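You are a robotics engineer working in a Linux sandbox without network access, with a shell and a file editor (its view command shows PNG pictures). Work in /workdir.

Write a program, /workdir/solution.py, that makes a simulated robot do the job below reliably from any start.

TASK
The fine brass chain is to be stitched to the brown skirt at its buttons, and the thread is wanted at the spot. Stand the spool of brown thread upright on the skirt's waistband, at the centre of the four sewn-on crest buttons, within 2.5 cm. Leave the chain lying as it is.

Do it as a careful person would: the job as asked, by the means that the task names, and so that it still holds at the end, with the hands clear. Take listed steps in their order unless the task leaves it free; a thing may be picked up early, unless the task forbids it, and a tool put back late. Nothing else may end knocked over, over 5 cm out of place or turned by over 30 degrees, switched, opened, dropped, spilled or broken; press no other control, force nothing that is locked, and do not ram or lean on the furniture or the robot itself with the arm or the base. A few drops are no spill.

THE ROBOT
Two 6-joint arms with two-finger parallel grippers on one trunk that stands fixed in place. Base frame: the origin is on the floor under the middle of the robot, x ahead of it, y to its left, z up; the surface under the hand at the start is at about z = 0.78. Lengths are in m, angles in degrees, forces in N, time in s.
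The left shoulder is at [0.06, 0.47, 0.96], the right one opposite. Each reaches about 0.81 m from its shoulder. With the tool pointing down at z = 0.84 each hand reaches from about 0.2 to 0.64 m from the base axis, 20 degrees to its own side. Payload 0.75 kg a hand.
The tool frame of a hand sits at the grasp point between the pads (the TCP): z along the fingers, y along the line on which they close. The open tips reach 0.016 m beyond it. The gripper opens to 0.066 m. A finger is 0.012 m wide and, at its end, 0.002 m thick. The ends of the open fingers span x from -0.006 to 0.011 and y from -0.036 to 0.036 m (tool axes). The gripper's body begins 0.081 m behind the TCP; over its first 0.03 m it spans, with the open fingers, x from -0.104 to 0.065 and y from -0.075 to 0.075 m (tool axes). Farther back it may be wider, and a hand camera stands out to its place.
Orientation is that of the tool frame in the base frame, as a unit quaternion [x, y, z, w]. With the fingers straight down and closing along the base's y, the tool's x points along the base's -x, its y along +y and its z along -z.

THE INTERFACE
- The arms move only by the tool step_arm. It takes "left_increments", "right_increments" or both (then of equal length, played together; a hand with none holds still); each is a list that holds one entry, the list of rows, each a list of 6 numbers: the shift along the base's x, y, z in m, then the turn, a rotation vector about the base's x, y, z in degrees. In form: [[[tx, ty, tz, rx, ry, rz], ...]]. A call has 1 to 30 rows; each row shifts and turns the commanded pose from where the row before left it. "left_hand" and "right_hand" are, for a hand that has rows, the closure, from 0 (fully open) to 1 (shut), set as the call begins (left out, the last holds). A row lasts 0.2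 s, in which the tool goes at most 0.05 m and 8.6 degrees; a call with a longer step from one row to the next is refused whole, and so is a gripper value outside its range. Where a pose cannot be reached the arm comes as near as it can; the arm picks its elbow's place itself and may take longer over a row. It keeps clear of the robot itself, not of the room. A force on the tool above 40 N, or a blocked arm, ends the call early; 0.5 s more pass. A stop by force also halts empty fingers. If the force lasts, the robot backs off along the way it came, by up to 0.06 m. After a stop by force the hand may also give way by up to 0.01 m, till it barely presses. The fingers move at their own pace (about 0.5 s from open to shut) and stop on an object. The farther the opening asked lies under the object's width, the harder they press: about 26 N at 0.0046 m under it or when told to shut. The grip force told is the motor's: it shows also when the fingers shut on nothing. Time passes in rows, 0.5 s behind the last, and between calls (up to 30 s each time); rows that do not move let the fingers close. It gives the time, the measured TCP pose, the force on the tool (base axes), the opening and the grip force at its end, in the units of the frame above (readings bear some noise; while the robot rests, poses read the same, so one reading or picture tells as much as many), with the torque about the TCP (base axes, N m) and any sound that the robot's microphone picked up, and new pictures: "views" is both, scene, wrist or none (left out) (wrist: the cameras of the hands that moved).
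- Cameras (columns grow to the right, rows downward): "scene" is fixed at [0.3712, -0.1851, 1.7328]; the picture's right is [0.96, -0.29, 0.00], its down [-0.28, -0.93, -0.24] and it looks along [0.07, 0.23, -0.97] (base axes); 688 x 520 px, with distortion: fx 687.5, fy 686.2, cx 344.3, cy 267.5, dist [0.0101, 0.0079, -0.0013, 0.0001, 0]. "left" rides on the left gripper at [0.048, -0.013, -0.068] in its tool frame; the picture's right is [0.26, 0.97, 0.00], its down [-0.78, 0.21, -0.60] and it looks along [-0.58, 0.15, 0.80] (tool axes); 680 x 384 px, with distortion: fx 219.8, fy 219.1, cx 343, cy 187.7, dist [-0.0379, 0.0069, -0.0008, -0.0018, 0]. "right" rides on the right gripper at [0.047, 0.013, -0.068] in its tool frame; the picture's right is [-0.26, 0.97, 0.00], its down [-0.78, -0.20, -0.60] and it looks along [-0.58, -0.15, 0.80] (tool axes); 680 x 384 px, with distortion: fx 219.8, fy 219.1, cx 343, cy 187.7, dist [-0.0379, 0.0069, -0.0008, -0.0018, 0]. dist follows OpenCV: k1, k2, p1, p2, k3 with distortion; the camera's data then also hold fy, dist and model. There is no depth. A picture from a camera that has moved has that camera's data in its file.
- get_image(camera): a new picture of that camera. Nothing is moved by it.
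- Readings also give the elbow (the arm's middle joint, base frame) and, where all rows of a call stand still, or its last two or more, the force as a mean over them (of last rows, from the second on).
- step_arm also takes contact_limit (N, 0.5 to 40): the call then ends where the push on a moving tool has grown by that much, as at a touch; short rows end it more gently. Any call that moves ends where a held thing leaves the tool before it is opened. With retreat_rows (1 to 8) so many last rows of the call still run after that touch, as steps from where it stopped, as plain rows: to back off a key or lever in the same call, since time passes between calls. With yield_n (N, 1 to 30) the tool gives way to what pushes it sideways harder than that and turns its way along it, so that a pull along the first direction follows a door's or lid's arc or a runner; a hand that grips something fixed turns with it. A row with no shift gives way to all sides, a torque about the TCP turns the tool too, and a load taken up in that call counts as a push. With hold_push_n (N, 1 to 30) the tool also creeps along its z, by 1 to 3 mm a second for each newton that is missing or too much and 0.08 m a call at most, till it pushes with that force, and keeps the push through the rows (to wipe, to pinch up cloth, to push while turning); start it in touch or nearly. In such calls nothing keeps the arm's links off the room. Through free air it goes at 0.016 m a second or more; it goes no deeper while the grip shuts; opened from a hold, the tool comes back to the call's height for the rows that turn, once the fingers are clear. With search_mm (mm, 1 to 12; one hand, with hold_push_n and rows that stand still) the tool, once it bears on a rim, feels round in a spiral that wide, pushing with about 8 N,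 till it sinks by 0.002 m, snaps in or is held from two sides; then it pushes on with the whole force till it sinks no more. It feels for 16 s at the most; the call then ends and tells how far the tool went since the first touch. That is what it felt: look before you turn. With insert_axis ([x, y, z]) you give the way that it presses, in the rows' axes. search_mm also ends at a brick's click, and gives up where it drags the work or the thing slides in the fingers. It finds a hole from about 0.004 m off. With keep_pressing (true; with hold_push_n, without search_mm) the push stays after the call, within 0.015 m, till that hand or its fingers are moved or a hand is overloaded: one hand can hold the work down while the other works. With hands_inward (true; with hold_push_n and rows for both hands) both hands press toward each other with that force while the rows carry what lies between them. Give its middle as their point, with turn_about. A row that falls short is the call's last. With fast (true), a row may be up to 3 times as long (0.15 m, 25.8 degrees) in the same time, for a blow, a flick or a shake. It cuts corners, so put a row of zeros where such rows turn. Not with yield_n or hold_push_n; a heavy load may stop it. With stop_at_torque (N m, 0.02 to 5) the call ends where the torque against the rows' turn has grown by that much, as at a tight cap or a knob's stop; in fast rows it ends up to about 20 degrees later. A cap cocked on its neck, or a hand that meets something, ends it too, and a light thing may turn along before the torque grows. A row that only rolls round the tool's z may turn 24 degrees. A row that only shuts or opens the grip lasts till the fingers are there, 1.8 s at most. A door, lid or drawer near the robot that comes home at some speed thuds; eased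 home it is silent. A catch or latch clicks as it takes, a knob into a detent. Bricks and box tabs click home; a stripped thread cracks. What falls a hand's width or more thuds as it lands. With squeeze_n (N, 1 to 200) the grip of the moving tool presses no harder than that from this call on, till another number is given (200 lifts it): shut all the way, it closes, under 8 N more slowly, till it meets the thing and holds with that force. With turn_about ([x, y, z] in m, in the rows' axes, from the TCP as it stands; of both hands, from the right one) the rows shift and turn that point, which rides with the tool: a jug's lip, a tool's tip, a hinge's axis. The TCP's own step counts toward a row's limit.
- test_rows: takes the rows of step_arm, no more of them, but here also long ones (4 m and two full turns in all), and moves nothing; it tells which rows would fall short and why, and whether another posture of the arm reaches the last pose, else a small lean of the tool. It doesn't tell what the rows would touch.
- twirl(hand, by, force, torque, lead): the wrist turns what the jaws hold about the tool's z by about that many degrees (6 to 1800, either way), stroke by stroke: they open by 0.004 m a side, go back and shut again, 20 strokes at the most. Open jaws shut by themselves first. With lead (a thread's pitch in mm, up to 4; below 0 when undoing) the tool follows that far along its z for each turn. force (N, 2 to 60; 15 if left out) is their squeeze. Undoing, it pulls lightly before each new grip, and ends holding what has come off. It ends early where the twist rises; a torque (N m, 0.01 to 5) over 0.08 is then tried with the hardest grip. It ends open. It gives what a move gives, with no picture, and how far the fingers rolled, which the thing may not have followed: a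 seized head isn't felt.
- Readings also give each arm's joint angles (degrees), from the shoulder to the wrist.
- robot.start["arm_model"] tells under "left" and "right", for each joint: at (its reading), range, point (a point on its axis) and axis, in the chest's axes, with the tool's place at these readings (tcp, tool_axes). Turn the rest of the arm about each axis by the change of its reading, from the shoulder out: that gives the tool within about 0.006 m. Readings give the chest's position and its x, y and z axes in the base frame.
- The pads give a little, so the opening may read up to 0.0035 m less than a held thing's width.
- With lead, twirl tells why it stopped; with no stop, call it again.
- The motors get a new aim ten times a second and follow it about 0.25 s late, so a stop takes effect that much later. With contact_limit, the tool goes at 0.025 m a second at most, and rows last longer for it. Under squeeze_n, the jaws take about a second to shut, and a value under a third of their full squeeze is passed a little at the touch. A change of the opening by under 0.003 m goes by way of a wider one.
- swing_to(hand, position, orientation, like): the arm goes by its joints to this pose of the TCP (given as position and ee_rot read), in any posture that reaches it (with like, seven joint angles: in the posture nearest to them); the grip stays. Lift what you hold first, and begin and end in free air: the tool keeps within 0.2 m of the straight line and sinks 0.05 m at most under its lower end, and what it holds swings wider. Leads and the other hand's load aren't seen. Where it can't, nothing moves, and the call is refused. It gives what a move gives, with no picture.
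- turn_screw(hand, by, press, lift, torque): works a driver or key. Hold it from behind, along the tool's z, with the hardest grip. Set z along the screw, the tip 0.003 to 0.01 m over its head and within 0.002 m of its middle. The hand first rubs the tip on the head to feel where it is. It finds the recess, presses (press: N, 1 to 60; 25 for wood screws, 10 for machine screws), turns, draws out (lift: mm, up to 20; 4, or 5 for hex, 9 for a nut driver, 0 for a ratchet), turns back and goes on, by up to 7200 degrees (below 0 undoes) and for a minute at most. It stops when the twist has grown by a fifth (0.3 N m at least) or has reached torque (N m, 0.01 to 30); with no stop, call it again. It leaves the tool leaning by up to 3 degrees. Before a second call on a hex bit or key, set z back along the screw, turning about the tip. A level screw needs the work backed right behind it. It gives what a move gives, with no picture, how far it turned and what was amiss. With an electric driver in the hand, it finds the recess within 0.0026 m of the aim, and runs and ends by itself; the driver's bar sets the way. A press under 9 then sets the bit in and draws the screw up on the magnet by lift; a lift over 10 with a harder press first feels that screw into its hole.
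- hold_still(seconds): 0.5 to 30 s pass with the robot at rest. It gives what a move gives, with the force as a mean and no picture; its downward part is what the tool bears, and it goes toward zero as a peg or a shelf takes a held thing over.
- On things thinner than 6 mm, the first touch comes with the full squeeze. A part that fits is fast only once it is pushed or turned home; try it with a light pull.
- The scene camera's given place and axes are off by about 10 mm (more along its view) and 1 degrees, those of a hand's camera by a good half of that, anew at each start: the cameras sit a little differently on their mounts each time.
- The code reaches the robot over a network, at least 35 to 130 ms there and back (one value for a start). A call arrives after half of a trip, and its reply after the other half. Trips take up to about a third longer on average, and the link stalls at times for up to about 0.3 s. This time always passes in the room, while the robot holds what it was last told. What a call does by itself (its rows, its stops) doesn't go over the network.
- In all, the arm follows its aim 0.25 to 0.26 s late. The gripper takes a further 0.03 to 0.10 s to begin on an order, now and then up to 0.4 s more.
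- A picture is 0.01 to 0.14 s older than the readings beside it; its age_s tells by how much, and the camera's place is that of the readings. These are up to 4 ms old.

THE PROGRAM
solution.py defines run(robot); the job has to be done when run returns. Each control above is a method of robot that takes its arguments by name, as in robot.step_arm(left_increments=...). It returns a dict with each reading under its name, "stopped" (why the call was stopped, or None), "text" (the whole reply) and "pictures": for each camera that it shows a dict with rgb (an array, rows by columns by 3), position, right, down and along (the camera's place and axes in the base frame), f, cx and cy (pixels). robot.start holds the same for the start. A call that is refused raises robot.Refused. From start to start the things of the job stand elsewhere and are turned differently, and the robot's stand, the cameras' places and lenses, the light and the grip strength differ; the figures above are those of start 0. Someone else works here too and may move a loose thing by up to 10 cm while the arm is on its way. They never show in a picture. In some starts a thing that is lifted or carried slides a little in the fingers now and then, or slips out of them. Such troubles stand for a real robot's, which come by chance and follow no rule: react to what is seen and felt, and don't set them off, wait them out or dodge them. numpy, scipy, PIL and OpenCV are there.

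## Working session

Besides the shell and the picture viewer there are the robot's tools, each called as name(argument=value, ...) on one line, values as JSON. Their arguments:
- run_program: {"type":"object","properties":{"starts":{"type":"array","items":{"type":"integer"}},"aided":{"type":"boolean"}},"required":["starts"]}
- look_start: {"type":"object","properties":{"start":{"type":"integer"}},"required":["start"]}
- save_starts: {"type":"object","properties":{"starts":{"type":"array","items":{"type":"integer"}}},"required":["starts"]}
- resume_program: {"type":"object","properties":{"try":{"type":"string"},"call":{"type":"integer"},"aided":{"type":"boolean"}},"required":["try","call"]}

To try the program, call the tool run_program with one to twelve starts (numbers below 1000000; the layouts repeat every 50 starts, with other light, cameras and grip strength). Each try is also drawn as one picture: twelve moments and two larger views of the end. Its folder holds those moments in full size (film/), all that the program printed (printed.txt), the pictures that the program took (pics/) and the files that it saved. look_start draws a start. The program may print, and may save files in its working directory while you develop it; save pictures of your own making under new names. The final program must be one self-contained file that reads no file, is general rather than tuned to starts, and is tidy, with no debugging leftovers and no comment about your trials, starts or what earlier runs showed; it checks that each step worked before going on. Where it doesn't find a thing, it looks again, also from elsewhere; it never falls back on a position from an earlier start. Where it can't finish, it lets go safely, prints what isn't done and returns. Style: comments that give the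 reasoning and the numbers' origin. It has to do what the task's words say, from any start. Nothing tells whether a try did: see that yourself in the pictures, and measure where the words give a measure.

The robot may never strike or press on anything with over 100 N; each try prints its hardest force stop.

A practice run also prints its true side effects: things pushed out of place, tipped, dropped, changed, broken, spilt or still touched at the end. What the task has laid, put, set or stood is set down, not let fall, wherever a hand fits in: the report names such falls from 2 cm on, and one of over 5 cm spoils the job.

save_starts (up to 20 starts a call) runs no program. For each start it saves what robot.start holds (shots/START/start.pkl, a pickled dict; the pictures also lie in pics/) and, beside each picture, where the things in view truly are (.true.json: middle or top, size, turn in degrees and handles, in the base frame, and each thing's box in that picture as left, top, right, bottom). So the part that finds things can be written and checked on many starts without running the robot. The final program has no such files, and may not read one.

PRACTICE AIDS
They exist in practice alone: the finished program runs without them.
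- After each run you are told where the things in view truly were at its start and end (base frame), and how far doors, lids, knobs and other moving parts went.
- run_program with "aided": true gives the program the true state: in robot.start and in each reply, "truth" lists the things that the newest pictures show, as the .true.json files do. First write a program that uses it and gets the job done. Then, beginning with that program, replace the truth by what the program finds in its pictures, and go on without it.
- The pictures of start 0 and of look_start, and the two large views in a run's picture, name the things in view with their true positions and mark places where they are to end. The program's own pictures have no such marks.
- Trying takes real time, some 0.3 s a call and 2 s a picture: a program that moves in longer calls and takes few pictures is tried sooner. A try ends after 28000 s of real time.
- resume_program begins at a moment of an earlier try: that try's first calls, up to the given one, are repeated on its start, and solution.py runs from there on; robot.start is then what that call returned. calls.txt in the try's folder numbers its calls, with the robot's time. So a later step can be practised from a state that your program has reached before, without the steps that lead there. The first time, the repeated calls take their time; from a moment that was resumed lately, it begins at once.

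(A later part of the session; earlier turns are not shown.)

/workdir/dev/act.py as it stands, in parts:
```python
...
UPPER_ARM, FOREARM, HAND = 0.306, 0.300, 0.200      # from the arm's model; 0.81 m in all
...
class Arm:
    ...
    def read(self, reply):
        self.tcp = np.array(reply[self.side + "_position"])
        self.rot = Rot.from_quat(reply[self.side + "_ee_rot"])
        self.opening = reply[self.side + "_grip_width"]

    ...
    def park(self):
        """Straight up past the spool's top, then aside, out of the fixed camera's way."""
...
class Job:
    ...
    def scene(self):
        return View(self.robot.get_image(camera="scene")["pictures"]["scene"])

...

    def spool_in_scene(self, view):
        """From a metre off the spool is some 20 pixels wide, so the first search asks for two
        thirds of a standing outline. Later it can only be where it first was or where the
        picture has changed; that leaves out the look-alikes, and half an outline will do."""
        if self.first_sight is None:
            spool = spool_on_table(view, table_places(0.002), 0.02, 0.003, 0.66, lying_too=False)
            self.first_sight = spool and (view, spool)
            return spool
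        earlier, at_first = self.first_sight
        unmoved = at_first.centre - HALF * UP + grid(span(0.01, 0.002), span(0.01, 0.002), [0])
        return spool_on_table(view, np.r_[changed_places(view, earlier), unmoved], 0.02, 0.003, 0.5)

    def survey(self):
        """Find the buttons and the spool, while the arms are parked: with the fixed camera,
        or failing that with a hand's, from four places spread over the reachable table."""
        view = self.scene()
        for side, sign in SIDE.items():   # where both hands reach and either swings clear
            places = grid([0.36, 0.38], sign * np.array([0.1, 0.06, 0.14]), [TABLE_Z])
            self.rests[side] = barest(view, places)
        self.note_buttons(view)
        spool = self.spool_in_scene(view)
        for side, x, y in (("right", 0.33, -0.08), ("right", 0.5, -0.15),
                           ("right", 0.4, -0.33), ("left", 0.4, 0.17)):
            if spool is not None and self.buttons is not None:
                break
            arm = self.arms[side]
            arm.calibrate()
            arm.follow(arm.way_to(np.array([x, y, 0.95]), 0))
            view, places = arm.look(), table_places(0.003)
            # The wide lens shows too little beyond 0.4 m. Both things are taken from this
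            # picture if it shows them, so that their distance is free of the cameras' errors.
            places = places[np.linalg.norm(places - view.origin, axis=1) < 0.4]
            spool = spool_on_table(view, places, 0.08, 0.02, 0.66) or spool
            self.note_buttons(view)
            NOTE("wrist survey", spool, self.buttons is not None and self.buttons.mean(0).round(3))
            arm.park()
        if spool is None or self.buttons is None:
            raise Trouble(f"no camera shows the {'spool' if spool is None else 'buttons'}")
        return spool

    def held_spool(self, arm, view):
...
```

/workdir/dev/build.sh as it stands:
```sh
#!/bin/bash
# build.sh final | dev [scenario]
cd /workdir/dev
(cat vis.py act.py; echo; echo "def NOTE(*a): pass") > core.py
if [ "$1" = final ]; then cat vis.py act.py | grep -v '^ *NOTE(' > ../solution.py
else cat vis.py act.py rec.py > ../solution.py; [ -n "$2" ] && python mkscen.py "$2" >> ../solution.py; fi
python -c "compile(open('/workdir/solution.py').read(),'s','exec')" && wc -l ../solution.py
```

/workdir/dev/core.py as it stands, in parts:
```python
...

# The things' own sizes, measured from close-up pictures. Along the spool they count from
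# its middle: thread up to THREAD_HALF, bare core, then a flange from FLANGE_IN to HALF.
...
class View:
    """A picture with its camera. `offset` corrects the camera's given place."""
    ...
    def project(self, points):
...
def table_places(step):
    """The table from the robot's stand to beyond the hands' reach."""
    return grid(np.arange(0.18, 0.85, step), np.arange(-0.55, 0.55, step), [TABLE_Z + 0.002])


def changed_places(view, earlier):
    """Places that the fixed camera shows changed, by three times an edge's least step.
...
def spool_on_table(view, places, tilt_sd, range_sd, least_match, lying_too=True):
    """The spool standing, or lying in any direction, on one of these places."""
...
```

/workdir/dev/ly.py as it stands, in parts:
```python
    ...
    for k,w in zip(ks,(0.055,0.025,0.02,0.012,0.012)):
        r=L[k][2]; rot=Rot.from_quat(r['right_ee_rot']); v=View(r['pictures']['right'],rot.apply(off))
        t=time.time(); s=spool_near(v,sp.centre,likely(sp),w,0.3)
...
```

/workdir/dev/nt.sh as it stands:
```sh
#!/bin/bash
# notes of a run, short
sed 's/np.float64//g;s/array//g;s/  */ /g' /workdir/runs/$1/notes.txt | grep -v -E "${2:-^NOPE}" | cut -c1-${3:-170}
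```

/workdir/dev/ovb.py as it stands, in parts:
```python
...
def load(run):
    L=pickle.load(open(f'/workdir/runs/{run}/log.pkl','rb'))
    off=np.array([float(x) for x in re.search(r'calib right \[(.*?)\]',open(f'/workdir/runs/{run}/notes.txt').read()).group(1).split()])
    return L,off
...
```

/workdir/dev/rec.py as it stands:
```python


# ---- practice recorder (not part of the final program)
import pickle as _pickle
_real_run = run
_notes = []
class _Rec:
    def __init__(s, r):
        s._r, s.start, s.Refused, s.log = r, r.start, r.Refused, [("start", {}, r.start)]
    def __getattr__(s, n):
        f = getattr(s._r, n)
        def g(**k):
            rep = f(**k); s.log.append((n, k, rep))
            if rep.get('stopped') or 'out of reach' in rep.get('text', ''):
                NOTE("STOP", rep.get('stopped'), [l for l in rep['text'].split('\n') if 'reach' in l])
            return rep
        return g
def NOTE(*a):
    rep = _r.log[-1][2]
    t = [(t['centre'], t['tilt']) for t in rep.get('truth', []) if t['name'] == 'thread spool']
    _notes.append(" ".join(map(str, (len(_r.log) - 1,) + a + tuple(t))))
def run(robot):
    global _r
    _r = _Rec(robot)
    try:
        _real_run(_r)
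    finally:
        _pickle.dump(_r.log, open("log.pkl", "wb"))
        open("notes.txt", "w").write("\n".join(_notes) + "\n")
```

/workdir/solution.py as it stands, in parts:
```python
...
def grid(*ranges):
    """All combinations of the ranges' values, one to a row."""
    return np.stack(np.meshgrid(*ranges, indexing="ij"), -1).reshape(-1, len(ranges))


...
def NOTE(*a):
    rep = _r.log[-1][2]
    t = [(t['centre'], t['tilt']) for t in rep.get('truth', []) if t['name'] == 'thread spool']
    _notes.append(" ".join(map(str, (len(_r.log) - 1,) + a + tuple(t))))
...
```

```bash
cd /workdir/dev; ./nt.sh 040_start29 " leg | held | pick | place | buttons " 170 | head -30; echo; python - <<'E'
import pickle,numpy as np
L=pickle.load(open('/workdir/runs/040_start32/log.pkl','rb')); last=None
for k,(n,a,r) in enumerate(L):
    t=[t for t in r.get('truth',[]) if t['name']=='gathered skirt']
    if t:
        c=np.array(t[0]['centre'])
        if last is not None and np.linalg.norm(c-last)>0.0015: print(k,n,c,r.get('right_position'))
        last=c
E
./nt.sh 040_start32 " table | leg " 150 | sed -n 7,22p
```

```text
3 table 184250 [(([0.398, 0.037, 0.803]), ([ 0., -0., 1.]), (0.78))] ([0.397, 0.038, 0.801], 0)
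4 calib right [-0.0008 -0.0005 0.004 ] 0.9791666666666666 ([0.397, 0.038, 0.801], 0)
23 SCENARIO READY ([0.548, -0.042, 0.797], 90)
27 table 2780 [None, None] ([0.548, -0.042, 0.797], 90)
29 table 25639 [None, None] ([0.548, -0.042, 0.797], 90)
29 wrist survey None [ 0.618 -0.083 0.788] ([0.548, -0.042, 0.797], 90)
32 table 35845 [None, None] ([0.548, -0.042, 0.797], 90)
32 wrist survey None [ 0.618 -0.083 0.788] ([0.548, -0.042, 0.797], 90)
35 table 26687 [None, None] ([0.548, -0.042, 0.797], 90)
35 wrist survey None [ 0.618 -0.083 0.788] ([0.548, -0.042, 0.797], 90)
37 calib left [ 0.0048 -0.0053 -0.0072] 0.9166666666666666 ([0.548, -0.042, 0.797], 90)
39 table 28487 [None, None] ([0.548, -0.042, 0.797], 90)
39 wrist survey None [ 0.618 -0.083 0.788] ([0.548, -0.042, 0.797], 90)
41 table 2779 [None, None] ([0.548, -0.042, 0.797], 90)
43 table 25667 [None, None] ([0.548, -0.042, 0.797], 90)
43 wrist survey None [ 0.617 -0.083 0.788] ([0.548, -0.042, 0.797], 90)
46 table 35810 [None, None] ([0.548, -0.042, 0.797], 90)
46 wrist survey None [ 0.617 -0.083 0.788] ([0.548, -0.042, 0.797], 90)
49 table 26963 [None, None] ([0.548, -0.042, 0.797], 90)
49 wrist survey None [ 0.617 -0.083 0.788] ([0.548, -0.042, 0.797], 90)
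52 table 28349 [None, None] ([0.548, -0.042, 0.797], 90)
52 wrist survey None [ 0.617 -0.083 0.788] ([0.548, -0.042, 0.797], 90)
54 table 2779 [None, (([ 0.547, -0.042, 0.796]), ([0.59, 0.81, 0.02]), (0.5))] ([0.548, -0.042, 0.797], 90)
54 survey [ 0.547 -0.042 0.796] [0.59 0.81 0.02] 0.5 [ 0.64 -0.109 0.788] [0.008 0.001 0. ] 0.1146 [[0.36, 0.1], [0.36, -0.1]] ([0.548, -0.042, 0.797], 90)
55 grip right 13 45 ([0.548, -0.042, 0.797], 90)
68 hole False 90.0 ([0.546, -0.045, 0.828], 92)
75 down 6.3 9 4 ([0.364, -0.104, 0.795], 86)
86 table 3055 [None, (([ 0.365, -0.103, 0.796]), ([-0.8 , 0.6 , 0.05]), (0.79))] ([0.365, -0.103, 0.794], 90)
86 survey [ 0.365 -0.103 0.796] [-0.8 0.6 0.05] 0.79 [ 0.64 -0.109 0.788] [0.008 0.001 0. ] 0.2752 [[0.36, 0.1], [0.36, -0.06]] ([0.365, -0.103, 0.794], 90)
87 grip right -87 45 ([0.365, -0.103, 0.794], 90)

41 step_arm [ 0.738 -0.108  0.786] [0.6614, -0.0827, 0.791]
43 step_arm [ 0.733 -0.11   0.786] [0.6558, -0.0856, 0.7912]
18 held [ 0.0057 -0.0012 0.0064] [-0.73 0.1 -0.67] 0.7 0.0224 ([0.412, -0.039, 0.834], 1)
25 SCENARIO READY ([0.674, -0.11, 0.797], 90)
31 survey [ 0.663 -0.106 0.796] [-0.51 0.86 0. ] 0.76 [ 0.63 -0.104 0.788] [0.008 0.001 0. ] 0.033 [[0.36, 0.1], [0.36, -0.1]] ([0.674, -0.11, 0.797],
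32 grip right 0 45 ([0.674, -0.11, 0.797], 90)
34 pick [ 0.673 -0.081 0.765] [-0.68 0.73 -0.07] 0.68 miss [ 7.6 7.6 96.7] 12 ([0.674, -0.11, 0.797], 90)
36 pick [ 0.664 -0.074 0.772] [-0.63 0.77 -0.12] 0.55 miss [-12. 8.6 16.5] -4 ([0.674, -0.11, 0.797], 90)
38 pick [ 0.669 -0.08 0.776] [-0.51 0.84 -0.2 ] 0.52 miss [-3.4 -4. 26.8] 0 ([0.674, -0.11, 0.797], 90)
40 pick [ 0.66 -0.083 0.783] [-0.58 0.8 -0.17] 0.47 miss [ 3.7 3.6 -10.4] 0 ([0.677, -0.109, 0.797], 90)
42 pick [ 0.657 -0.085 0.782] [-0.6 0.78 -0.16] 0.58 miss [ 1. 1.2 -5.8] 0 ([0.67, -0.112, 0.797], 90)
44 pick [ 0.658 -0.085 0.779] [-0.63 0.76 -0.15] 0.46 miss [-1.9 -1.3 1.2] 0 ([0.665, -0.115, 0.797], 90)
49 held [0.0075 0.0008 0.0035] [0.08 0.99 0.12] 0.57 0.0436 ([0.658, -0.114, 0.83], 91)
66 down -8.1 9 5 ([0.362, -0.099, 0.798], 95)
76 survey [ 0.342 -0.095 0.796] [-0.66 0.73 0.17] 0.76 [ 0.621 -0.11 0.788] [0.008 0.001 0. ] 0.2796 [[0.36, 0.1], [0.38, -0.06]] ([0.355, -0.1, 0.794
77 grip right 79 45 ([0.355, -0.1, 0.794], 90)
83 survey [ 0.342 -0.095 0.796] [-0.66 0.73 0.16] 0.75 [ 0.621 -0.11 0.788] [0.008 0.001 0. ] 0.2795 [[0.36, 0.1], [0.38, -0.06]] ([0.355, -0.1, 0.794
84 grip right -101 45 ([0.355, -0.1, 0.794], 90)
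```

```bash
cd /workdir/dev; cat > wm.py <<'E'
import pickle, numpy as np
from core import *
import core
L=pickle.load(open('/workdir/runs/040_start29/log.pkl','rb'))
e=View(L[3][2]['pictures']['scene'])
ims=[]
for k in (27,41,54):
    v=View(L[k][2]['pictures']['scene']); pl=changed_places(v,e)
    s=spool_on_table(v,pl,0.02,0.003,0.2); print(k,len(pl),s and (s.centre.round(3),s.axis.round(2),round(s.match,2)))
    px=v.project(np.array([0.547,-0.042,0.796])).astype(int)
    ims.append(cv2.resize(np.asarray(L[k][2]['pictures']['scene']['rgb'],np.uint8)[px[1]-30:px[1]+30,px[0]-30:px[0]+30,::-1],(300,300),interpolation=cv2.INTER_CUBIC))
w=[]
for k in (29,32,35):
    r=L[k][2]; v=View(r['pictures']['right'],Rot.from_quat(r['right_ee_rot']).apply([-0.0008,-0.0005,0.004]))
    pl=table_places(0.003); pl=pl[np.linalg.norm(pl-v.origin,axis=1)<0.4]
    s=spool_on_table(v,pl,0.08,0.02,0.3); print(k,s and (s.centre.round(3),s.axis.round(2),round(s.match,2)))
    px=v.project(np.array([0.547,-0.042,0.796])).astype(int)
    im=np.pad(np.asarray(r['pictures']['right']['rgb'],np.uint8),((75,75),(75,75),(0,0)))
    w.append(cv2.resize(im[px[1]:px[1]+150,px[0]:px[0]+150,::-1],(300,300)))
cv2.imwrite('z.png',np.vstack([np.hstack(ims),np.hstack(w)]))
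E
python wm.py
```

```text
27 2659 (array([ 0.556, -0.051,  0.796]), array([-0.68,  0.74, -0.03]), np.float64(0.48))
41 2658 (array([ 0.547, -0.042,  0.796]), array([0.59, 0.8 , 0.03]), np.float64(0.47))
54 2658 (array([ 0.547, -0.042,  0.796]), array([0.59, 0.81, 0.02]), np.float64(0.5))
29 (array([ 0.538, -0.021,  0.794]), array([0.57, 0.82, 0.07]), np.float64(0.58))
32 (array([ 0.708, -0.078,  0.797]), array([-0.85,  0.53, -0.03]), np.float64(0.41))
35 (array([ 0.592, -0.246,  0.798]), array([-0.47,  0.88,  0.06]), np.float64(0.47))
```

View /workdir/dev/z.png

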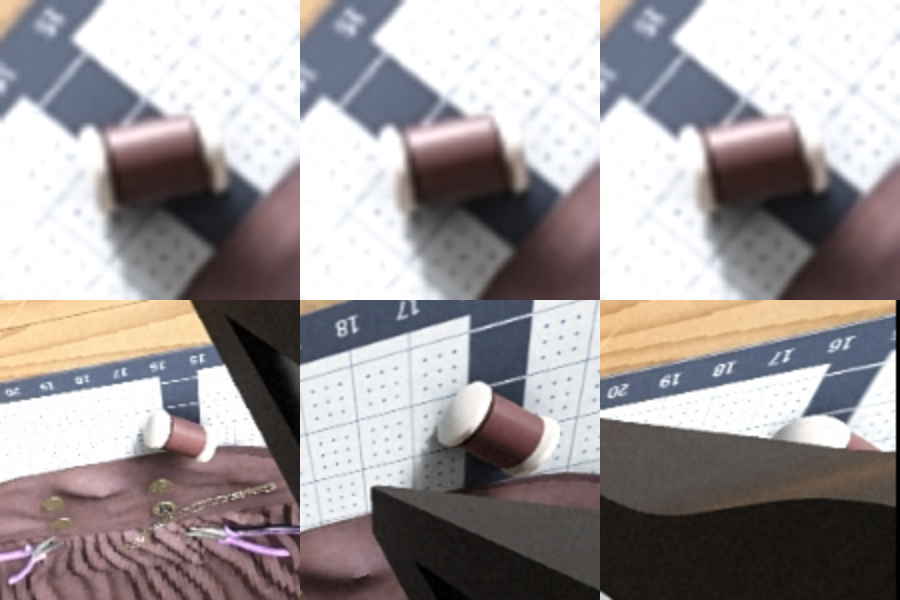

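```bash
cd /workdir/dev; python - <<'E'
s=open('act.py').read()
def rep(a,b):
    global s
    assert s.count(a)==1,(s.count(a),a)
    s=s.replace(a,b)
rep("def spool_in_scene(self, view):","def spool_in_scene(self, view, least_match=0.5):")
rep('''        return spool_on_table(view, np.r_[changed_places(view, earlier), unmoved], 0.02, 0.003, 0.5)
''','''        places = np.r_[changed_places(view, earlier), unmoved]
        return spool_on_table(view, places, 0.02, 0.003, least_match)
''')
rep('''            arm.park()
        if spool is None or self.buttons is None:
''','''            arm.park()
        # On the white mat the flanges' edges fade. A hand looks again before it grips.
        spool = spool or self.spool_in_scene(self.scene(), 0.4)
        if spool is None or self.buttons is None:
''')
open('act.py','w').write(s)
E
./build.sh dev; sed -n '/def spool_in_scene/,/def held_spool/p' act.py
```

```text
1202 ../solution.py
    def spool_in_scene(self, view, least_match=0.5):
        """From a metre off the spool is some 20 pixels wide, so the first search asks for two
        thirds of a standing outline. Later it can only be where it first was or where the
        picture has changed; that leaves out the look-alikes, and half an outline will do."""
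        if self.first_sight is None:
            spool = spool_on_table(view, table_places(0.002), 0.02, 0.003, 0.66, lying_too=False)
            self.first_sight = spool and (view, spool)
            return spool
        earlier, at_first = self.first_sight
        unmoved = at_first.centre - HALF * UP + grid(span(0.01, 0.002), span(0.01, 0.002), [0])
        places = np.r_[changed_places(view, earlier), unmoved]
        return spool_on_table(view, places, 0.02, 0.003, least_match)

    def survey(self):
        """Find the buttons and the spool, while the arms are parked: with the fixed camera,
        or failing that with a hand's, from four places spread over the reachable table."""
        view = self.scene()
        for side, sign in SIDE.items():   # where both hands reach and either swings clear
            places = grid([0.36, 0.38], sign * np.array([0.1, 0.06, 0.14]), [TABLE_Z])
            self.rests[side] = barest(view, places)
        self.note_buttons(view)
        spool = self.spool_in_scene(view)
        for side, x, y in (("right", 0.33, -0.08), ("right", 0.5, -0.15),
                           ("right", 0.4, -0.33), ("left", 0.4, 0.17)):
            if spool is not None and self.buttons is not None:
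                break
            arm = self.arms[side]
            arm.calibrate()
            arm.follow(arm.way_to(np.array([x, y, 0.95]), 0))
            view, places = arm.look(), table_places(0.003)
            # The wide lens shows too little beyond 0.4 m. Both things are taken from this
            # picture if it shows them, so that their distance is free of the cameras' errors.
            places = places[np.linalg.norm(places - view.origin, axis=1) < 0.4]
            spool = spool_on_table(view, places, 0.08, 0.02, 0.66) or spool
            self.note_buttons(view)
            NOTE("wrist survey", spool, self.buttons is not None and self.buttons.mean(0).round(3))
            arm.park()
        # On the white mat the flanges' edges fade. A hand looks again before it grips.
        spool = spool or self.spool_in_scene(self.scene(), 0.4)
        if spool is None or self.buttons is None:
            raise Trouble(f"no camera shows the {'spool' if spool is None else 'buttons'}")
        return spool

    def held_spool(self, arm, view):
```

run_program(starts=[85,86,87,88,89,182])

```text
start 85: the program ran to its end; ended at 66 s after 43 calls; force stops 0; side effects: none; picture: runs/041_start85/film.png
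truly, at the start (base frame, m): thread spool middle [0.391, -0.005, 0.801], turned -177.0 degrees; gathered skirt middle [0.742, -0.105, 0.786], its own corners [[0.598, 0.048, 0.789], [0.614, -0.262, 0.789], [0.997, -0.377, 0.783], [0.99, 0.156, 0.783]], 100% lying open; fine brass chain middle [0.668, -0.038, 0.788]; spare crest button middle [0.515, 0.26, 0.785], turned 40.0 degrees; sewn crest button middle [0.62, -0.061, 0.786], turned -89.0 degrees; spare crest button middle [0.585, 0.31, 0.785], turned -150.0 degrees; sewn crest button middle [0.655, -0.059, 0.786], turned -58.0 degrees; sewn crest button middle [0.627, -0.155, 0.787], turned -93.0 degrees; chain-nose pliers middle [0.714, 0.014, 0.788], turned -103.0 degrees
truly, at the end (base frame, m): thread spool middle [0.653, -0.109, 0.805], turned 153.0 degrees; gathered skirt middle [0.742, -0.105, 0.786], its own corners [[0.598, 0.048, 0.789], [0.614, -0.262, 0.789], [0.997, -0.377, 0.783], [0.99, 0.156, 0.783]], 100% lying open; fine brass chain middle [0.668, -0.038, 0.788]; spare crest button middle [0.515, 0.26, 0.785], turned 40.0 degrees; spare crest button middle [0.585, 0.31, 0.785], turned -150.0 degrees; white dish middle [0.54, 0.46, 0.79], turned -90.0 degrees; large cog charm middle [0.585, -0.485, 0.783], turned -90.0 degrees; sewn crest button middle [0.627, -0.155, 0.787], turned -93.0 degrees; small cog charm middle [0.61, -0.518, 0.783], turned -65.0 degrees
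truly, parts that move: chain-nose pliers grip turns from 21 (shut) to 0 (open) degrees: 20.8 at the start, 20.8 to 20.8 on the way, 20.8 at the end; chain-nose pliers grip turns from 17 (shut) to 0 (open) degrees: 17 at the start, 17 to 17 on the way, 17 at the end; chain-nose pliers grip turns from 21 (shut) to 0 (open) degrees: 20.8 at the start, 20.8 to 20.8 on the way, 20.8 at the end
Done: the spool stands 12 mm from the buttons' centre.

start 86: the program ran to its end; ended at 89 s after 55 calls; force stops 0; side effects: none; picture: runs/041_start86/film.png
truly, at the start (base frame, m): thread spool middle [0.389, -0.038, 0.801], turned 113.0 degrees; gathered skirt middle [0.792, -0.155, 0.786], its own corners [[0.648, -0.002, 0.789], [0.664, -0.312, 0.789], [1.047, -0.427, 0.783], [1.04, 0.105, 0.783]], 100% lying open; fine brass chain middle [0.718, -0.088, 0.788]; spare crest button middle [0.565, 0.21, 0.785], turned 40.0 degrees; spare crest button middle [0.58, 0.25, 0.785], turned -70.0 degrees; spare crest button middle [0.635, 0.26, 0.785], turned -150.0 degrees; sewn crest button middle [0.67, -0.111, 0.786], turned -89.0 degrees; sewn crest button middle [0.705, -0.11, 0.786], turned -58.0 degrees
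truly, at the end (base frame, m): thread spool middle [0.702, -0.16, 0.806], turned 55.0 degrees; gathered skirt middle [0.792, -0.155, 0.786], its own corners [[0.648, -0.002, 0.789], [0.664, -0.312, 0.789], [1.047, -0.427, 0.783], [1.04, 0.105, 0.783]], 100% lying open; fine brass chain middle [0.718, -0.088, 0.788]; spare crest button middle [0.565, 0.21, 0.785], turned 40.0 degrees; spare crest button middle [0.58, 0.25, 0.785], turned -70.0 degrees; white dish middle [0.59, 0.41, 0.79], turned -90.0 degrees; spare crest button middle [0.635, 0.26, 0.785], turned -150.0 degrees
truly, parts that move: chain-nose pliers grip turns from 17 (shut) to 0 (open) degrees: 17 at the start, 17 to 17 on the way, 17 at the end; chain-nose pliers grip turns from 21 (shut) to 0 (open) degrees: 20.8 at the start, 20.8 to 20.8 on the way, 20.8 at the end; chain-nose pliers grip turns from 21 (shut) to 0 (open) degrees: 20.8 at the start, 20.8 to 20.8 on the way, 20.8 at the end
Trouble: the spool is no longer where it was seen.
Done: the spool stands 11 mm from the buttons' centre.

start 87: the program ran to its end; ended at 64 s after 42 calls; force stops 0; side effects: none; picture: runs/041_start87/film.png
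truly, at the start (base frame, m): thread spool middle [0.436, 0.024, 0.801], turned -57.0 degrees; gathered skirt middle [0.742, -0.105, 0.786], its own corners [[0.598, 0.048, 0.789], [0.614, -0.262, 0.789], [0.997, -0.377, 0.783], [0.99, 0.156, 0.783]], 100% lying open; fine brass chain middle [0.668, -0.038, 0.788]; spare crest button middle [0.515, 0.26, 0.785], turned 40.0 degrees; spare crest button middle [0.53, 0.3, 0.785], turned -70.0 degrees; spare crest button middle [0.585, 0.31, 0.785], turned -150.0 degrees; sewn crest button middle [0.62, -0.061, 0.786], turned -89.0 degrees; sewn crest button middle [0.627, -0.155, 0.787], turned -93.0 degrees; white dish middle [0.54, 0.46, 0.79], turned -90.0 degrees; sewn crest button middle [0.655, -0.059, 0.786], turned -58.0 degrees; sewn crest button middle [0.661, -0.154, 0.786], turned -97.0 degrees; chain-nose pliers middle [0.714, 0.014, 0.788], turned -103.0 degrees; marking chalk middle [0.723, 0.283, 0.786], turned -70.0 degrees; chain-nose pliers grip middle [0.735, 0.011, 0.788], turned to 17.0 degrees (shut 17.0, open 0.0); chain-nose pliers grip middle [0.714, -0.222, 0.788], turned to 20.8 degrees (shut 21.0, open 0.0)
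truly, at the end (base frame, m): thread spool middle [0.652, -0.111, 0.805], turned -94.0 degrees; gathered skirt middle [0.742, -0.105, 0.786], its own corners [[0.598, 0.048, 0.789], [0.614, -0.262, 0.789], [0.997, -0.377, 0.783], [0.99, 0.156, 0.783]], 100% lying open; fine brass chain middle [0.668, -0.038, 0.788]; spare crest button middle [0.515, 0.26, 0.785], turned 40.0 degrees; spare crest button middle [0.53, 0.3, 0.785], turned -70.0 degrees; spare crest button middle [0.585, 0.31, 0.785], turned -150.0 degrees; white dish middle [0.54, 0.46, 0.79], turned -90.0 degrees; large cog charm middle [0.585, -0.485, 0.783], turned -90.0 degrees; sewn crest button middle [0.627, -0.155, 0.787], turned -93.0 degrees
truly, parts that move: chain-nose pliers grip turns from 17 (shut) to 0 (open) degrees: 17 at the start, 17 to 17 on the way, 17 at the end; chain-nose pliers grip turns from 21 (shut) to 0 (open) degrees: 20.8 at the start, 20.8 to 20.8 on the way, 20.8 at the end; chain-nose pliers grip turns from 21 (shut) to 0 (open) degrees: 20.8 at the start, 20.8 to 20.8 on the way, 20.8 at the end
Done: the spool stands 11 mm from the buttons' centre.

start 88: the program ran to its end; ended at 67 s after 42 calls; force stops 0; side effects: none; picture: runs/041_start88/film.png
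truly, at the start (base frame, m): thread spool middle [0.39, 0.046, 0.801], turned 156.0 degrees; gathered skirt middle [0.742, -0.105, 0.786], its own corners [[0.598, 0.048, 0.789], [0.614, -0.262, 0.789], [0.997, -0.377, 0.783], [0.99, 0.156, 0.783]], 100% lying open; fine brass chain middle [0.668, -0.038, 0.788]; spare crest button middle [0.515, 0.26, 0.785], turned 40.0 degrees; spare crest button middle [0.53, 0.3, 0.785], turned -70.0 degrees; spare crest button middle [0.585, 0.31, 0.785], turned -150.0 degrees; sewn crest button middle [0.62, -0.061, 0.786], turned -89.0 degrees; sewn crest button middle [0.627, -0.155, 0.787], turned -93.0 degrees; sewn crest button middle [0.655, -0.059, 0.786], turned -58.0 degrees
truly, at the end (base frame, m): thread spool middle [0.65, -0.11, 0.805], turned 143.0 degrees; gathered skirt middle [0.742, -0.105, 0.786], its own corners [[0.598, 0.048, 0.789], [0.614, -0.262, 0.789], [0.997, -0.377, 0.783], [0.99, 0.156, 0.783]], 100% lying open; fine brass chain middle [0.668, -0.038, 0.788]; spare crest button middle [0.515, 0.26, 0.785], turned 40.0 degrees; spare crest button middle [0.53, 0.3, 0.785], turned -70.0 degrees; white dish middle [0.54, 0.46, 0.79], turned -90.0 degrees; spare crest button middle [0.585, 0.31, 0.785], turned -150.0 degrees; large cog charm middle [0.585, -0.485, 0.783], turned -90.0 degrees; sewn crest button middle [0.627, -0.155, 0.787], turned -93.0 degrees; small cog charm middle [0.61, -0.518, 0.783], turned -65.0 degrees
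truly, parts that move: chain-nose pliers grip turns from 17 (shut) to 0 (open) degrees: 17 at the start, 17 to 17 on the way, 17 at the end; chain-nose pliers grip turns from 21 (shut) to 0 (open) degrees: 20.8 at the start, 20.8 to 20.8 on the way, 20.8 at the end; chain-nose pliers grip turns from 21 (shut) to 0 (open) degrees: 20.8 at the start, 20.8 to 20.8 on the way, 20.8 at the end
Done: the spool stands 10 mm from the buttons' centre.

start 89: the program ran to its end; ended at 66 s after 43 calls; force stops 0; side effects: none; picture: runs/041_start89/film.png
truly, at the start (base frame, m): thread spool middle [0.414, 0.048, 0.801], turned 106.0 degrees; gathered skirt middle [0.742, -0.105, 0.786], its own corners [[0.598, 0.048, 0.789], [0.614, -0.261, 0.789], [0.997, -0.377, 0.783], [0.99, 0.156, 0.783]], 100% lying open; fine brass chain middle [0.668, -0.038, 0.788]; spare crest button middle [0.515, 0.26, 0.785], turned 40.0 degrees; spare crest button middle [0.53, 0.3, 0.785], turned -70.0 degrees; sewn crest button middle [0.627, -0.155, 0.787], turned -93.0 degrees; sewn crest button middle [0.62, -0.061, 0.786], turned -89.0 degrees; spare crest button middle [0.585, 0.31, 0.785], turned -150.0 degrees; sewn crest button middle [0.661, -0.154, 0.786], turned -97.0 degrees; sewn crest button middle [0.655, -0.059, 0.786], turned -58.0 degrees; chain-nose pliers middle [0.714, 0.014, 0.788], turned -103.0 degrees; chain-nose pliers grip middle [0.735, 0.011, 0.788], turned to 17.0 degrees (shut 17.0, open 0.0)
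truly, at the end (base frame, m): thread spool middle [0.651, -0.11, 0.805], turned 64.0 degrees; gathered skirt middle [0.742, -0.105, 0.786], its own corners [[0.598, 0.048, 0.789], [0.614, -0.261, 0.789], [0.997, -0.377, 0.783], [0.99, 0.156, 0.783]], 100% lying open; fine brass chain middle [0.668, -0.038, 0.788]; spare crest button middle [0.515, 0.26, 0.785], turned 40.0 degrees; spare crest button middle [0.53, 0.3, 0.785], turned -70.0 degrees; spare crest button middle [0.585, 0.31, 0.785], turned -150.0 degrees; white dish middle [0.54, 0.46, 0.79], turned -90.0 degrees; large cog charm middle [0.585, -0.485, 0.783], turned -90.0 degrees; sewn crest button middle [0.627, -0.155, 0.787], turned -93.0 degrees; small cog charm middle [0.61, -0.518, 0.783], turned -65.0 degrees
truly, parts that move: chain-nose pliers grip turns from 17 (shut) to 0 (open) degrees: 17 at the start, 17 to 17 on the way, 17 at the end; chain-nose pliers grip turns from 17 (shut) to 0 (open) degrees: 17 at the start, 17 to 17 on the way, 17 at the end; chain-nose pliers grip turns from 21 (shut) to 0 (open) degrees: 20.8 at the start, 20.8 to 20.8 on the way, 20.8 at the end
Done: the spool stands 10 mm from the buttons' centre.

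start 182: the program ran to its end; ended at 88 s after 53 calls; force stops 0; side effects: none; picture: runs/041_start182/film.png
truly, at the start (base frame, m): thread spool middle [0.416, -0.04, 0.801], turned 128.0 degrees; gathered skirt middle [0.742, -0.105, 0.786], its own corners [[0.598, 0.048, 0.789], [0.614, -0.262, 0.789], [0.997, -0.377, 0.783], [0.99, 0.156, 0.783]], 100% lying open; fine brass chain middle [0.668, -0.038, 0.788]; spare crest button middle [0.515, 0.26, 0.785], turned 40.0 degrees; spare crest button middle [0.53, 0.3, 0.785], turned -70.0 degrees; spare crest button middle [0.585, 0.31, 0.785], turned -150.0 degrees; sewn crest button middle [0.62, -0.061, 0.786], turned -89.0 degrees; sewn crest button middle [0.655, -0.059, 0.786], turned -58.0 degrees; chain-nose pliers middle [0.714, 0.014, 0.788], turned -103.0 degrees; sewn crest button middle [0.627, -0.155, 0.787], turned -93.0 degrees; chain-nose pliers grip middle [0.735, 0.011, 0.788], turned to 17.0 degrees (shut 17.0, open 0.0)
truly, at the end (base frame, m): thread spool middle [0.65, -0.107, 0.805], turned 97.0 degrees; gathered skirt middle [0.742, -0.105, 0.786], its own corners [[0.598, 0.048, 0.789], [0.614, -0.262, 0.789], [0.997, -0.377, 0.783], [0.99, 0.156, 0.783]], 100% lying open; fine brass chain middle [0.668, -0.038, 0.788]; spare crest button middle [0.515, 0.26, 0.785], turned 40.0 degrees; spare crest button middle [0.53, 0.3, 0.785], turned -70.0 degrees; spare crest button middle [0.585, 0.31, 0.785], turned -150.0 degrees; white dish middle [0.54, 0.46, 0.79], turned -90.0 degrees; large cog charm middle [0.585, -0.485, 0.783], turned -90.0 degrees; sewn crest button middle [0.627, -0.155, 0.787], turned -93.0 degrees
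truly, parts that move: chain-nose pliers grip turns from 17 (shut) to 0 (open) degrees: 17 at the start, 17 to 17 on the way, 17 at the end; chain-nose pliers grip turns from 21 (shut) to 0 (open) degrees: 20.8 at the start, 20.8 to 20.8 on the way, 20.8 at the end; chain-nose pliers grip turns from 17 (shut) to 0 (open) degrees: 17 at the start, 17 to 17 on the way, 17 at the end; chain-nose pliers grip turns from 21 (shut) to 0 (open) degrees: 20.8 at the start, 20.8 to 20.8 on the way, 20.8 at the end
Trouble: the spool is no longer where it was seen.
Done: the spool stands 9 mm from the buttons' centre.
```

```bash
cd /workdir/dev; for s in 85 86 87 88 89 182; do echo "== $s: $(./nt.sh 041_start$s NOPE 200 | grep -E ' down | buttons ' | awk '{print $2,$3,($2=="down"?$4" "$5:"")}' | tr '\n' ';') legs $(grep ' leg ' ../runs/041_start$s/notes.txt | awk '{print $NF}' | tr '\n' ' ')"; done
./build.sh final; cd ..; awk 'length>100{print FILENAME": "FNR": "length}' solution.py; grep -n -i -E "NOTE|debug|pickle|open\(|truth|start [0-9]|earlier run|trial" solution.py
python - <<'E'
import ast,re
src=open('/workdir/solution.py').read(); t=ast.parse(src)
defs=[n.name for n in ast.walk(t) if isinstance(n,(ast.FunctionDef,ast.ClassDef))]
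names=[x.id for n in t.body if isinstance(n,ast.Assign) for tg in n.targets for x in ast.walk(tg) if isinstance(x,ast.Name)]
imps=[(a.asname or a.name) for n in t.body if isinstance(n,(ast.Import,ast.ImportFrom)) for a in n.names]
print('used once:',[d for d in defs+names+imps if len(re.findall(r'\b'+d+r'\b',src))<2])
for f in ast.walk(t):
    if isinstance(f,ast.FunctionDef):
        st={x.id for x in ast.walk(f) if isinstance(x,ast.Name) and isinstance(x.ctx,ast.Store)}|{a.arg for a in f.args.args}
        ld={x.id for x in ast.walk(f) if isinstance(x,ast.Name) and isinstance(x.ctx,ast.Load)}
        u=st-ld-{'_','self'}
        if u: print('unused in',f.name,u)
import builtins
top=set(defs+names+imps)|set(dir(builtins))
for f in [n for n in ast.walk(t) if isinstance(n,ast.FunctionDef)]:
    pass
allst={x.id for x in ast.walk(t) if isinstance(x,ast.Name) and isinstance(x.ctx,ast.Store)}|{a.arg for a in ast.walk(t) if isinstance(a,ast.arg)}|{h.name for h in ast.walk(t) if isinstance(h,ast.ExceptHandler)}
print('undefined:',{x.id for x in ast.walk(t) if isinstance(x,ast.Name)}-allst-top)
E
```

```text
== 85: buttons 3.21 ;buttons 2.75 ;buttons 2.5 ;down -1.4 6 0; legs 0.012 0.003 0.0 
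== 86: buttons 3.54 ;buttons 2.96 ;buttons 3.29 ;down -1.2 2 -3; legs 0.004 0.003 0.002 -0.001 
== 87: buttons 3.29 ;buttons 2.71 ;buttons 3.08 ;down -0.4 2 -2; legs 0.003 0.005 -0.001 
== 88: buttons 3.46 ;buttons 2.5 ;buttons 2.75 ;down 0.4 5 0; legs 0.004 0.003 -0.002 
== 89: buttons 3.12 ;buttons 2.58 ;buttons 2.71 ;down -0.5 3 -2; legs -0.001 -0.002 0.001 
== 182: buttons 3.12 ;buttons 2.54 ;buttons 2.71 ;down 1.2 3 -2; legs 0.009 0.002 0.001 
1161 ../solution.py
869:    def note_buttons(self, view):
874:    def note_in_hand(self, arm, spool):
902:        self.note_buttons(view)
916:            self.note_buttons(view)
935:        self.note_in_hand(arm, spool)
972:        self.note_in_hand(arm, spool)
1095:        self.note_buttons(self.scene())   # the skirt, too, may have been moved meanwhile
used once: []
undefined: set()
```

```bash
cd /workdir; sleep 2; sed -n '/^# -.* the arms/,/^class Arm/p' solution.py
```

```text
# -------------------------------------------------------------------------------- the arms
# A tool's orientation is told by its heading (the bearing in which it leans) and its lean
# from straight down; the fingers then close across the heading.

SIDE = {"left": 1, "right": -1}
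SHOULDER = {side: np.array([0.06, 0.47 * sign, 0.96]) for side, sign in SIDE.items()}
UPPER_ARM, FOREARM, HAND = 0.306, 0.300, 0.200      # from the arm's model; 0.81 m in all
BODY = grid([-0.104, 0.065], [-0.075, 0.075], [-0.081, -0.111])   # given, in tool axes
STAND_X, STAND_HEIGHT = 0.18, 0.055  # the robot's own stand: front edge, top over the table
GRIP_POINT = np.array([0.0045, 0.0, 0.005])         # the middle of the pads, in tool axes
FULL_OPENING = 0.066                 # given

LEAN = 45          # pointing down, the hand would not reach the band, 0.7 m from the shoulder
CARRY_GAP = 0.03   # clears the cloth; with a centimetre of error a fall stays under 5 cm
TRAVEL_Z = 0.97    # an empty hand is clear of everything on the table at this height
LOOK_FROM = (0.11, 0.055, 0.03, 0)   # behind the grip; at 3 cm the tips are just short of the spool

Grip = namedtuple("Grip", "side heading lean")


class Trouble(Exception):
    """A step did not work; the table has to be looked at again."""


def leaning(heading, lean):
    return Rot.from_euler("ZY", [heading, 180 - lean], degrees=True)


def heading_of(rot):
    return bearing(rot.apply([0, 1, 0])) - 90


def lean_of(rot):
    along = rot.apply(UP)
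    return np.degrees(np.arctan2(along @ toward(heading_of(rot)), -along[2]))


def line_to(side, point):
    return bearing(point - SHOULDER[side])


def easy_heading(side, point):
    """25 degrees off the line from the shoulder, which keeps the wrist bent and the gripper's
    body away from the stand; straight along that line where all the reach is needed."""
    out = np.linalg.norm(level(point - SHOULDER[side]))
    return line_to(side, point) - SIDE[side] * np.interp(out, [0.62, 0.68], [25, 0])


def can_take(side, tcp, rot, table_z=TABLE_Z):
    """Whether the arm, elbow up, takes this pose with the gripper's body clear of table and
    stand. The wrist has to stay a centimetre short of where the arm is stretched."""
    along = rot.apply(UP)
    to_wrist = tcp - HAND * along - SHOULDER[side]
    reach, line = np.linalg.norm(to_wrist), unit(to_wrist)
    if not 0.12 < reach < UPPER_ARM + FOREARM - 0.009:
        return False
    foot = (reach ** 2 + UPPER_ARM ** 2 - FOREARM ** 2) / (2 * reach)
    elbow = foot * line + np.sqrt(UPPER_ARM ** 2 - foot ** 2) * unit(UP - line[2] * line)
    if angle_between(elbow, UP) > 81:    # the shoulder's stop, from the arm's model
        return False
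    forearm, aside = unit(to_wrist - elbow), unit(np.cross(UP, line))
    # The wrist stops at 105 degrees, and within 8 to 10 of straight its rolls would have to spin.
    bent = abs(along @ aside) > 0.17 or np.cross(forearm, along) @ aside > 0.14
    body = tcp + rot.apply(BODY)
    floor = table_z + np.where(body[:, 0] < STAND_X + 0.015, STAND_HEIGHT + 0.015, 0.006)
    return bent and angle_between(forearm, along) < 103 and np.all(body[:, 2] > floor)


def grip_tcp(spool, rot, back=0.0):
    """The TCP for gripping the spool, or `back` behind that. The pads take it a little above
    its middle, so that it hangs steadily and the tips keep off the cloth."""
    above = 0.004 if stands(spool) else 0.006
    return spool.centre + above * UP - rot.apply(GRIP_POINT + back * UP)


def can_grip(side, spool, rot, backs=LOOK_FROM):
    """Whether the arm takes this grip and the looks before it, short of winding its wrist up.
    The table is where the spool rests, however far off the readings may put that."""
    return abs(wrap(heading_of(rot) - line_to(side, spool.centre))) < 115 and all(
        can_take(side, grip_tcp(spool, rot, back), rot, lowest(spool)) for back in backs)


def squaring_turn(side, spool, rot, back):
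    """The turn that keeps the grip in reach and sets the fingers squarest to a lying spool.
    Taken by its ends that leaves them 12 mm a side, and 8 mm at 18 degrees askew."""
    square = 0 if stands(spool) else (bearing(spool.axis) - heading_of(rot) + 45) % 90 - 45
    for askew in sorted(span(18, 6), key=abs):
        turn = rot_about(UP, square + askew)
        if can_grip(side, spool, turn * rot, (back, 0)):
            return turn
    raise Trouble(f"the spool is out of the {side} hand's reach")


def standing_grips(spool, first_side):
    """Grips for a standing spool, best first. Close to the robot a hand has to turn further,
    until it comes from the side away from the stand."""
    return [Grip(side, easy_heading(side, spool.centre) - SIDE[side] * further, LEAN)
            for side in sorted(SIDE, key=lambda side: side != first_side)
            for further in (0, 25, 50)]


def lying_grips(spool, top):
    """Grips for a lying spool, best first: along it rather than by its ends, from its top if
    that is known, and no more askew than need be. Up to 18 degrees the pads square it up."""
    ranked = []
    for side, quarter, askew in itertools.product(SIDE, range(4), span(18, 9)):
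        heading, by_ends = bearing(spool.axis) + 90 * quarter + askew, quarter % 2 == 1
        from_foot = top is not None and top @ toward(heading) > 0.5
        out = np.linalg.norm(spool.centre - SHOULDER[side])
        for lean in (0, 25, LEAN) if by_ends else (LEAN,):
            strain = abs(askew) + lean / 10 + 40 * out   # 10 cm weigh as 4 degrees askew
            ranked.append((from_foot, by_ends, strain, Grip(side, heading, lean)))
    return [grip for *_, grip in sorted(ranked)]


class Arm:
```

```bash
cd /workdir/dev; python - <<'E'
s=open('act.py').read()
a=s.index('UPPER_ARM, FOREARM, HAND ='); b=s.index('LEAN = 45')
s=s[:a]+'''UPPER_ARM, FOREARM, HAND = 0.306, 0.300, 0.200   # from the arm's model; 0.81 m in all
STAND_X, STAND_HEIGHT = 0.18, 0.055              # the robot's stand: front edge, top over the table
GRIP_POINT = np.array([0.0045, 0.0, 0.005])      # the middle of the pads, in tool axes
FULL_OPENING = 0.066                             # given
BODY = grid([-0.104, 0.065], [-0.075, 0.075], [-0.081, -0.111])   # given, in tool axes

'''+s[b:]
open('act.py','w').write(s)
E
./build.sh final; awk 'length>100{print FNR": "length}' ../solution.py; grep -c "NOTE(" ../solution.py; cp ../solution.py final_v2.py; md5sum ../solution.py
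```

```text
1161 ../solution.py
0
ca6d98aa278f797645c4387da133f80b  ../solution.py
```

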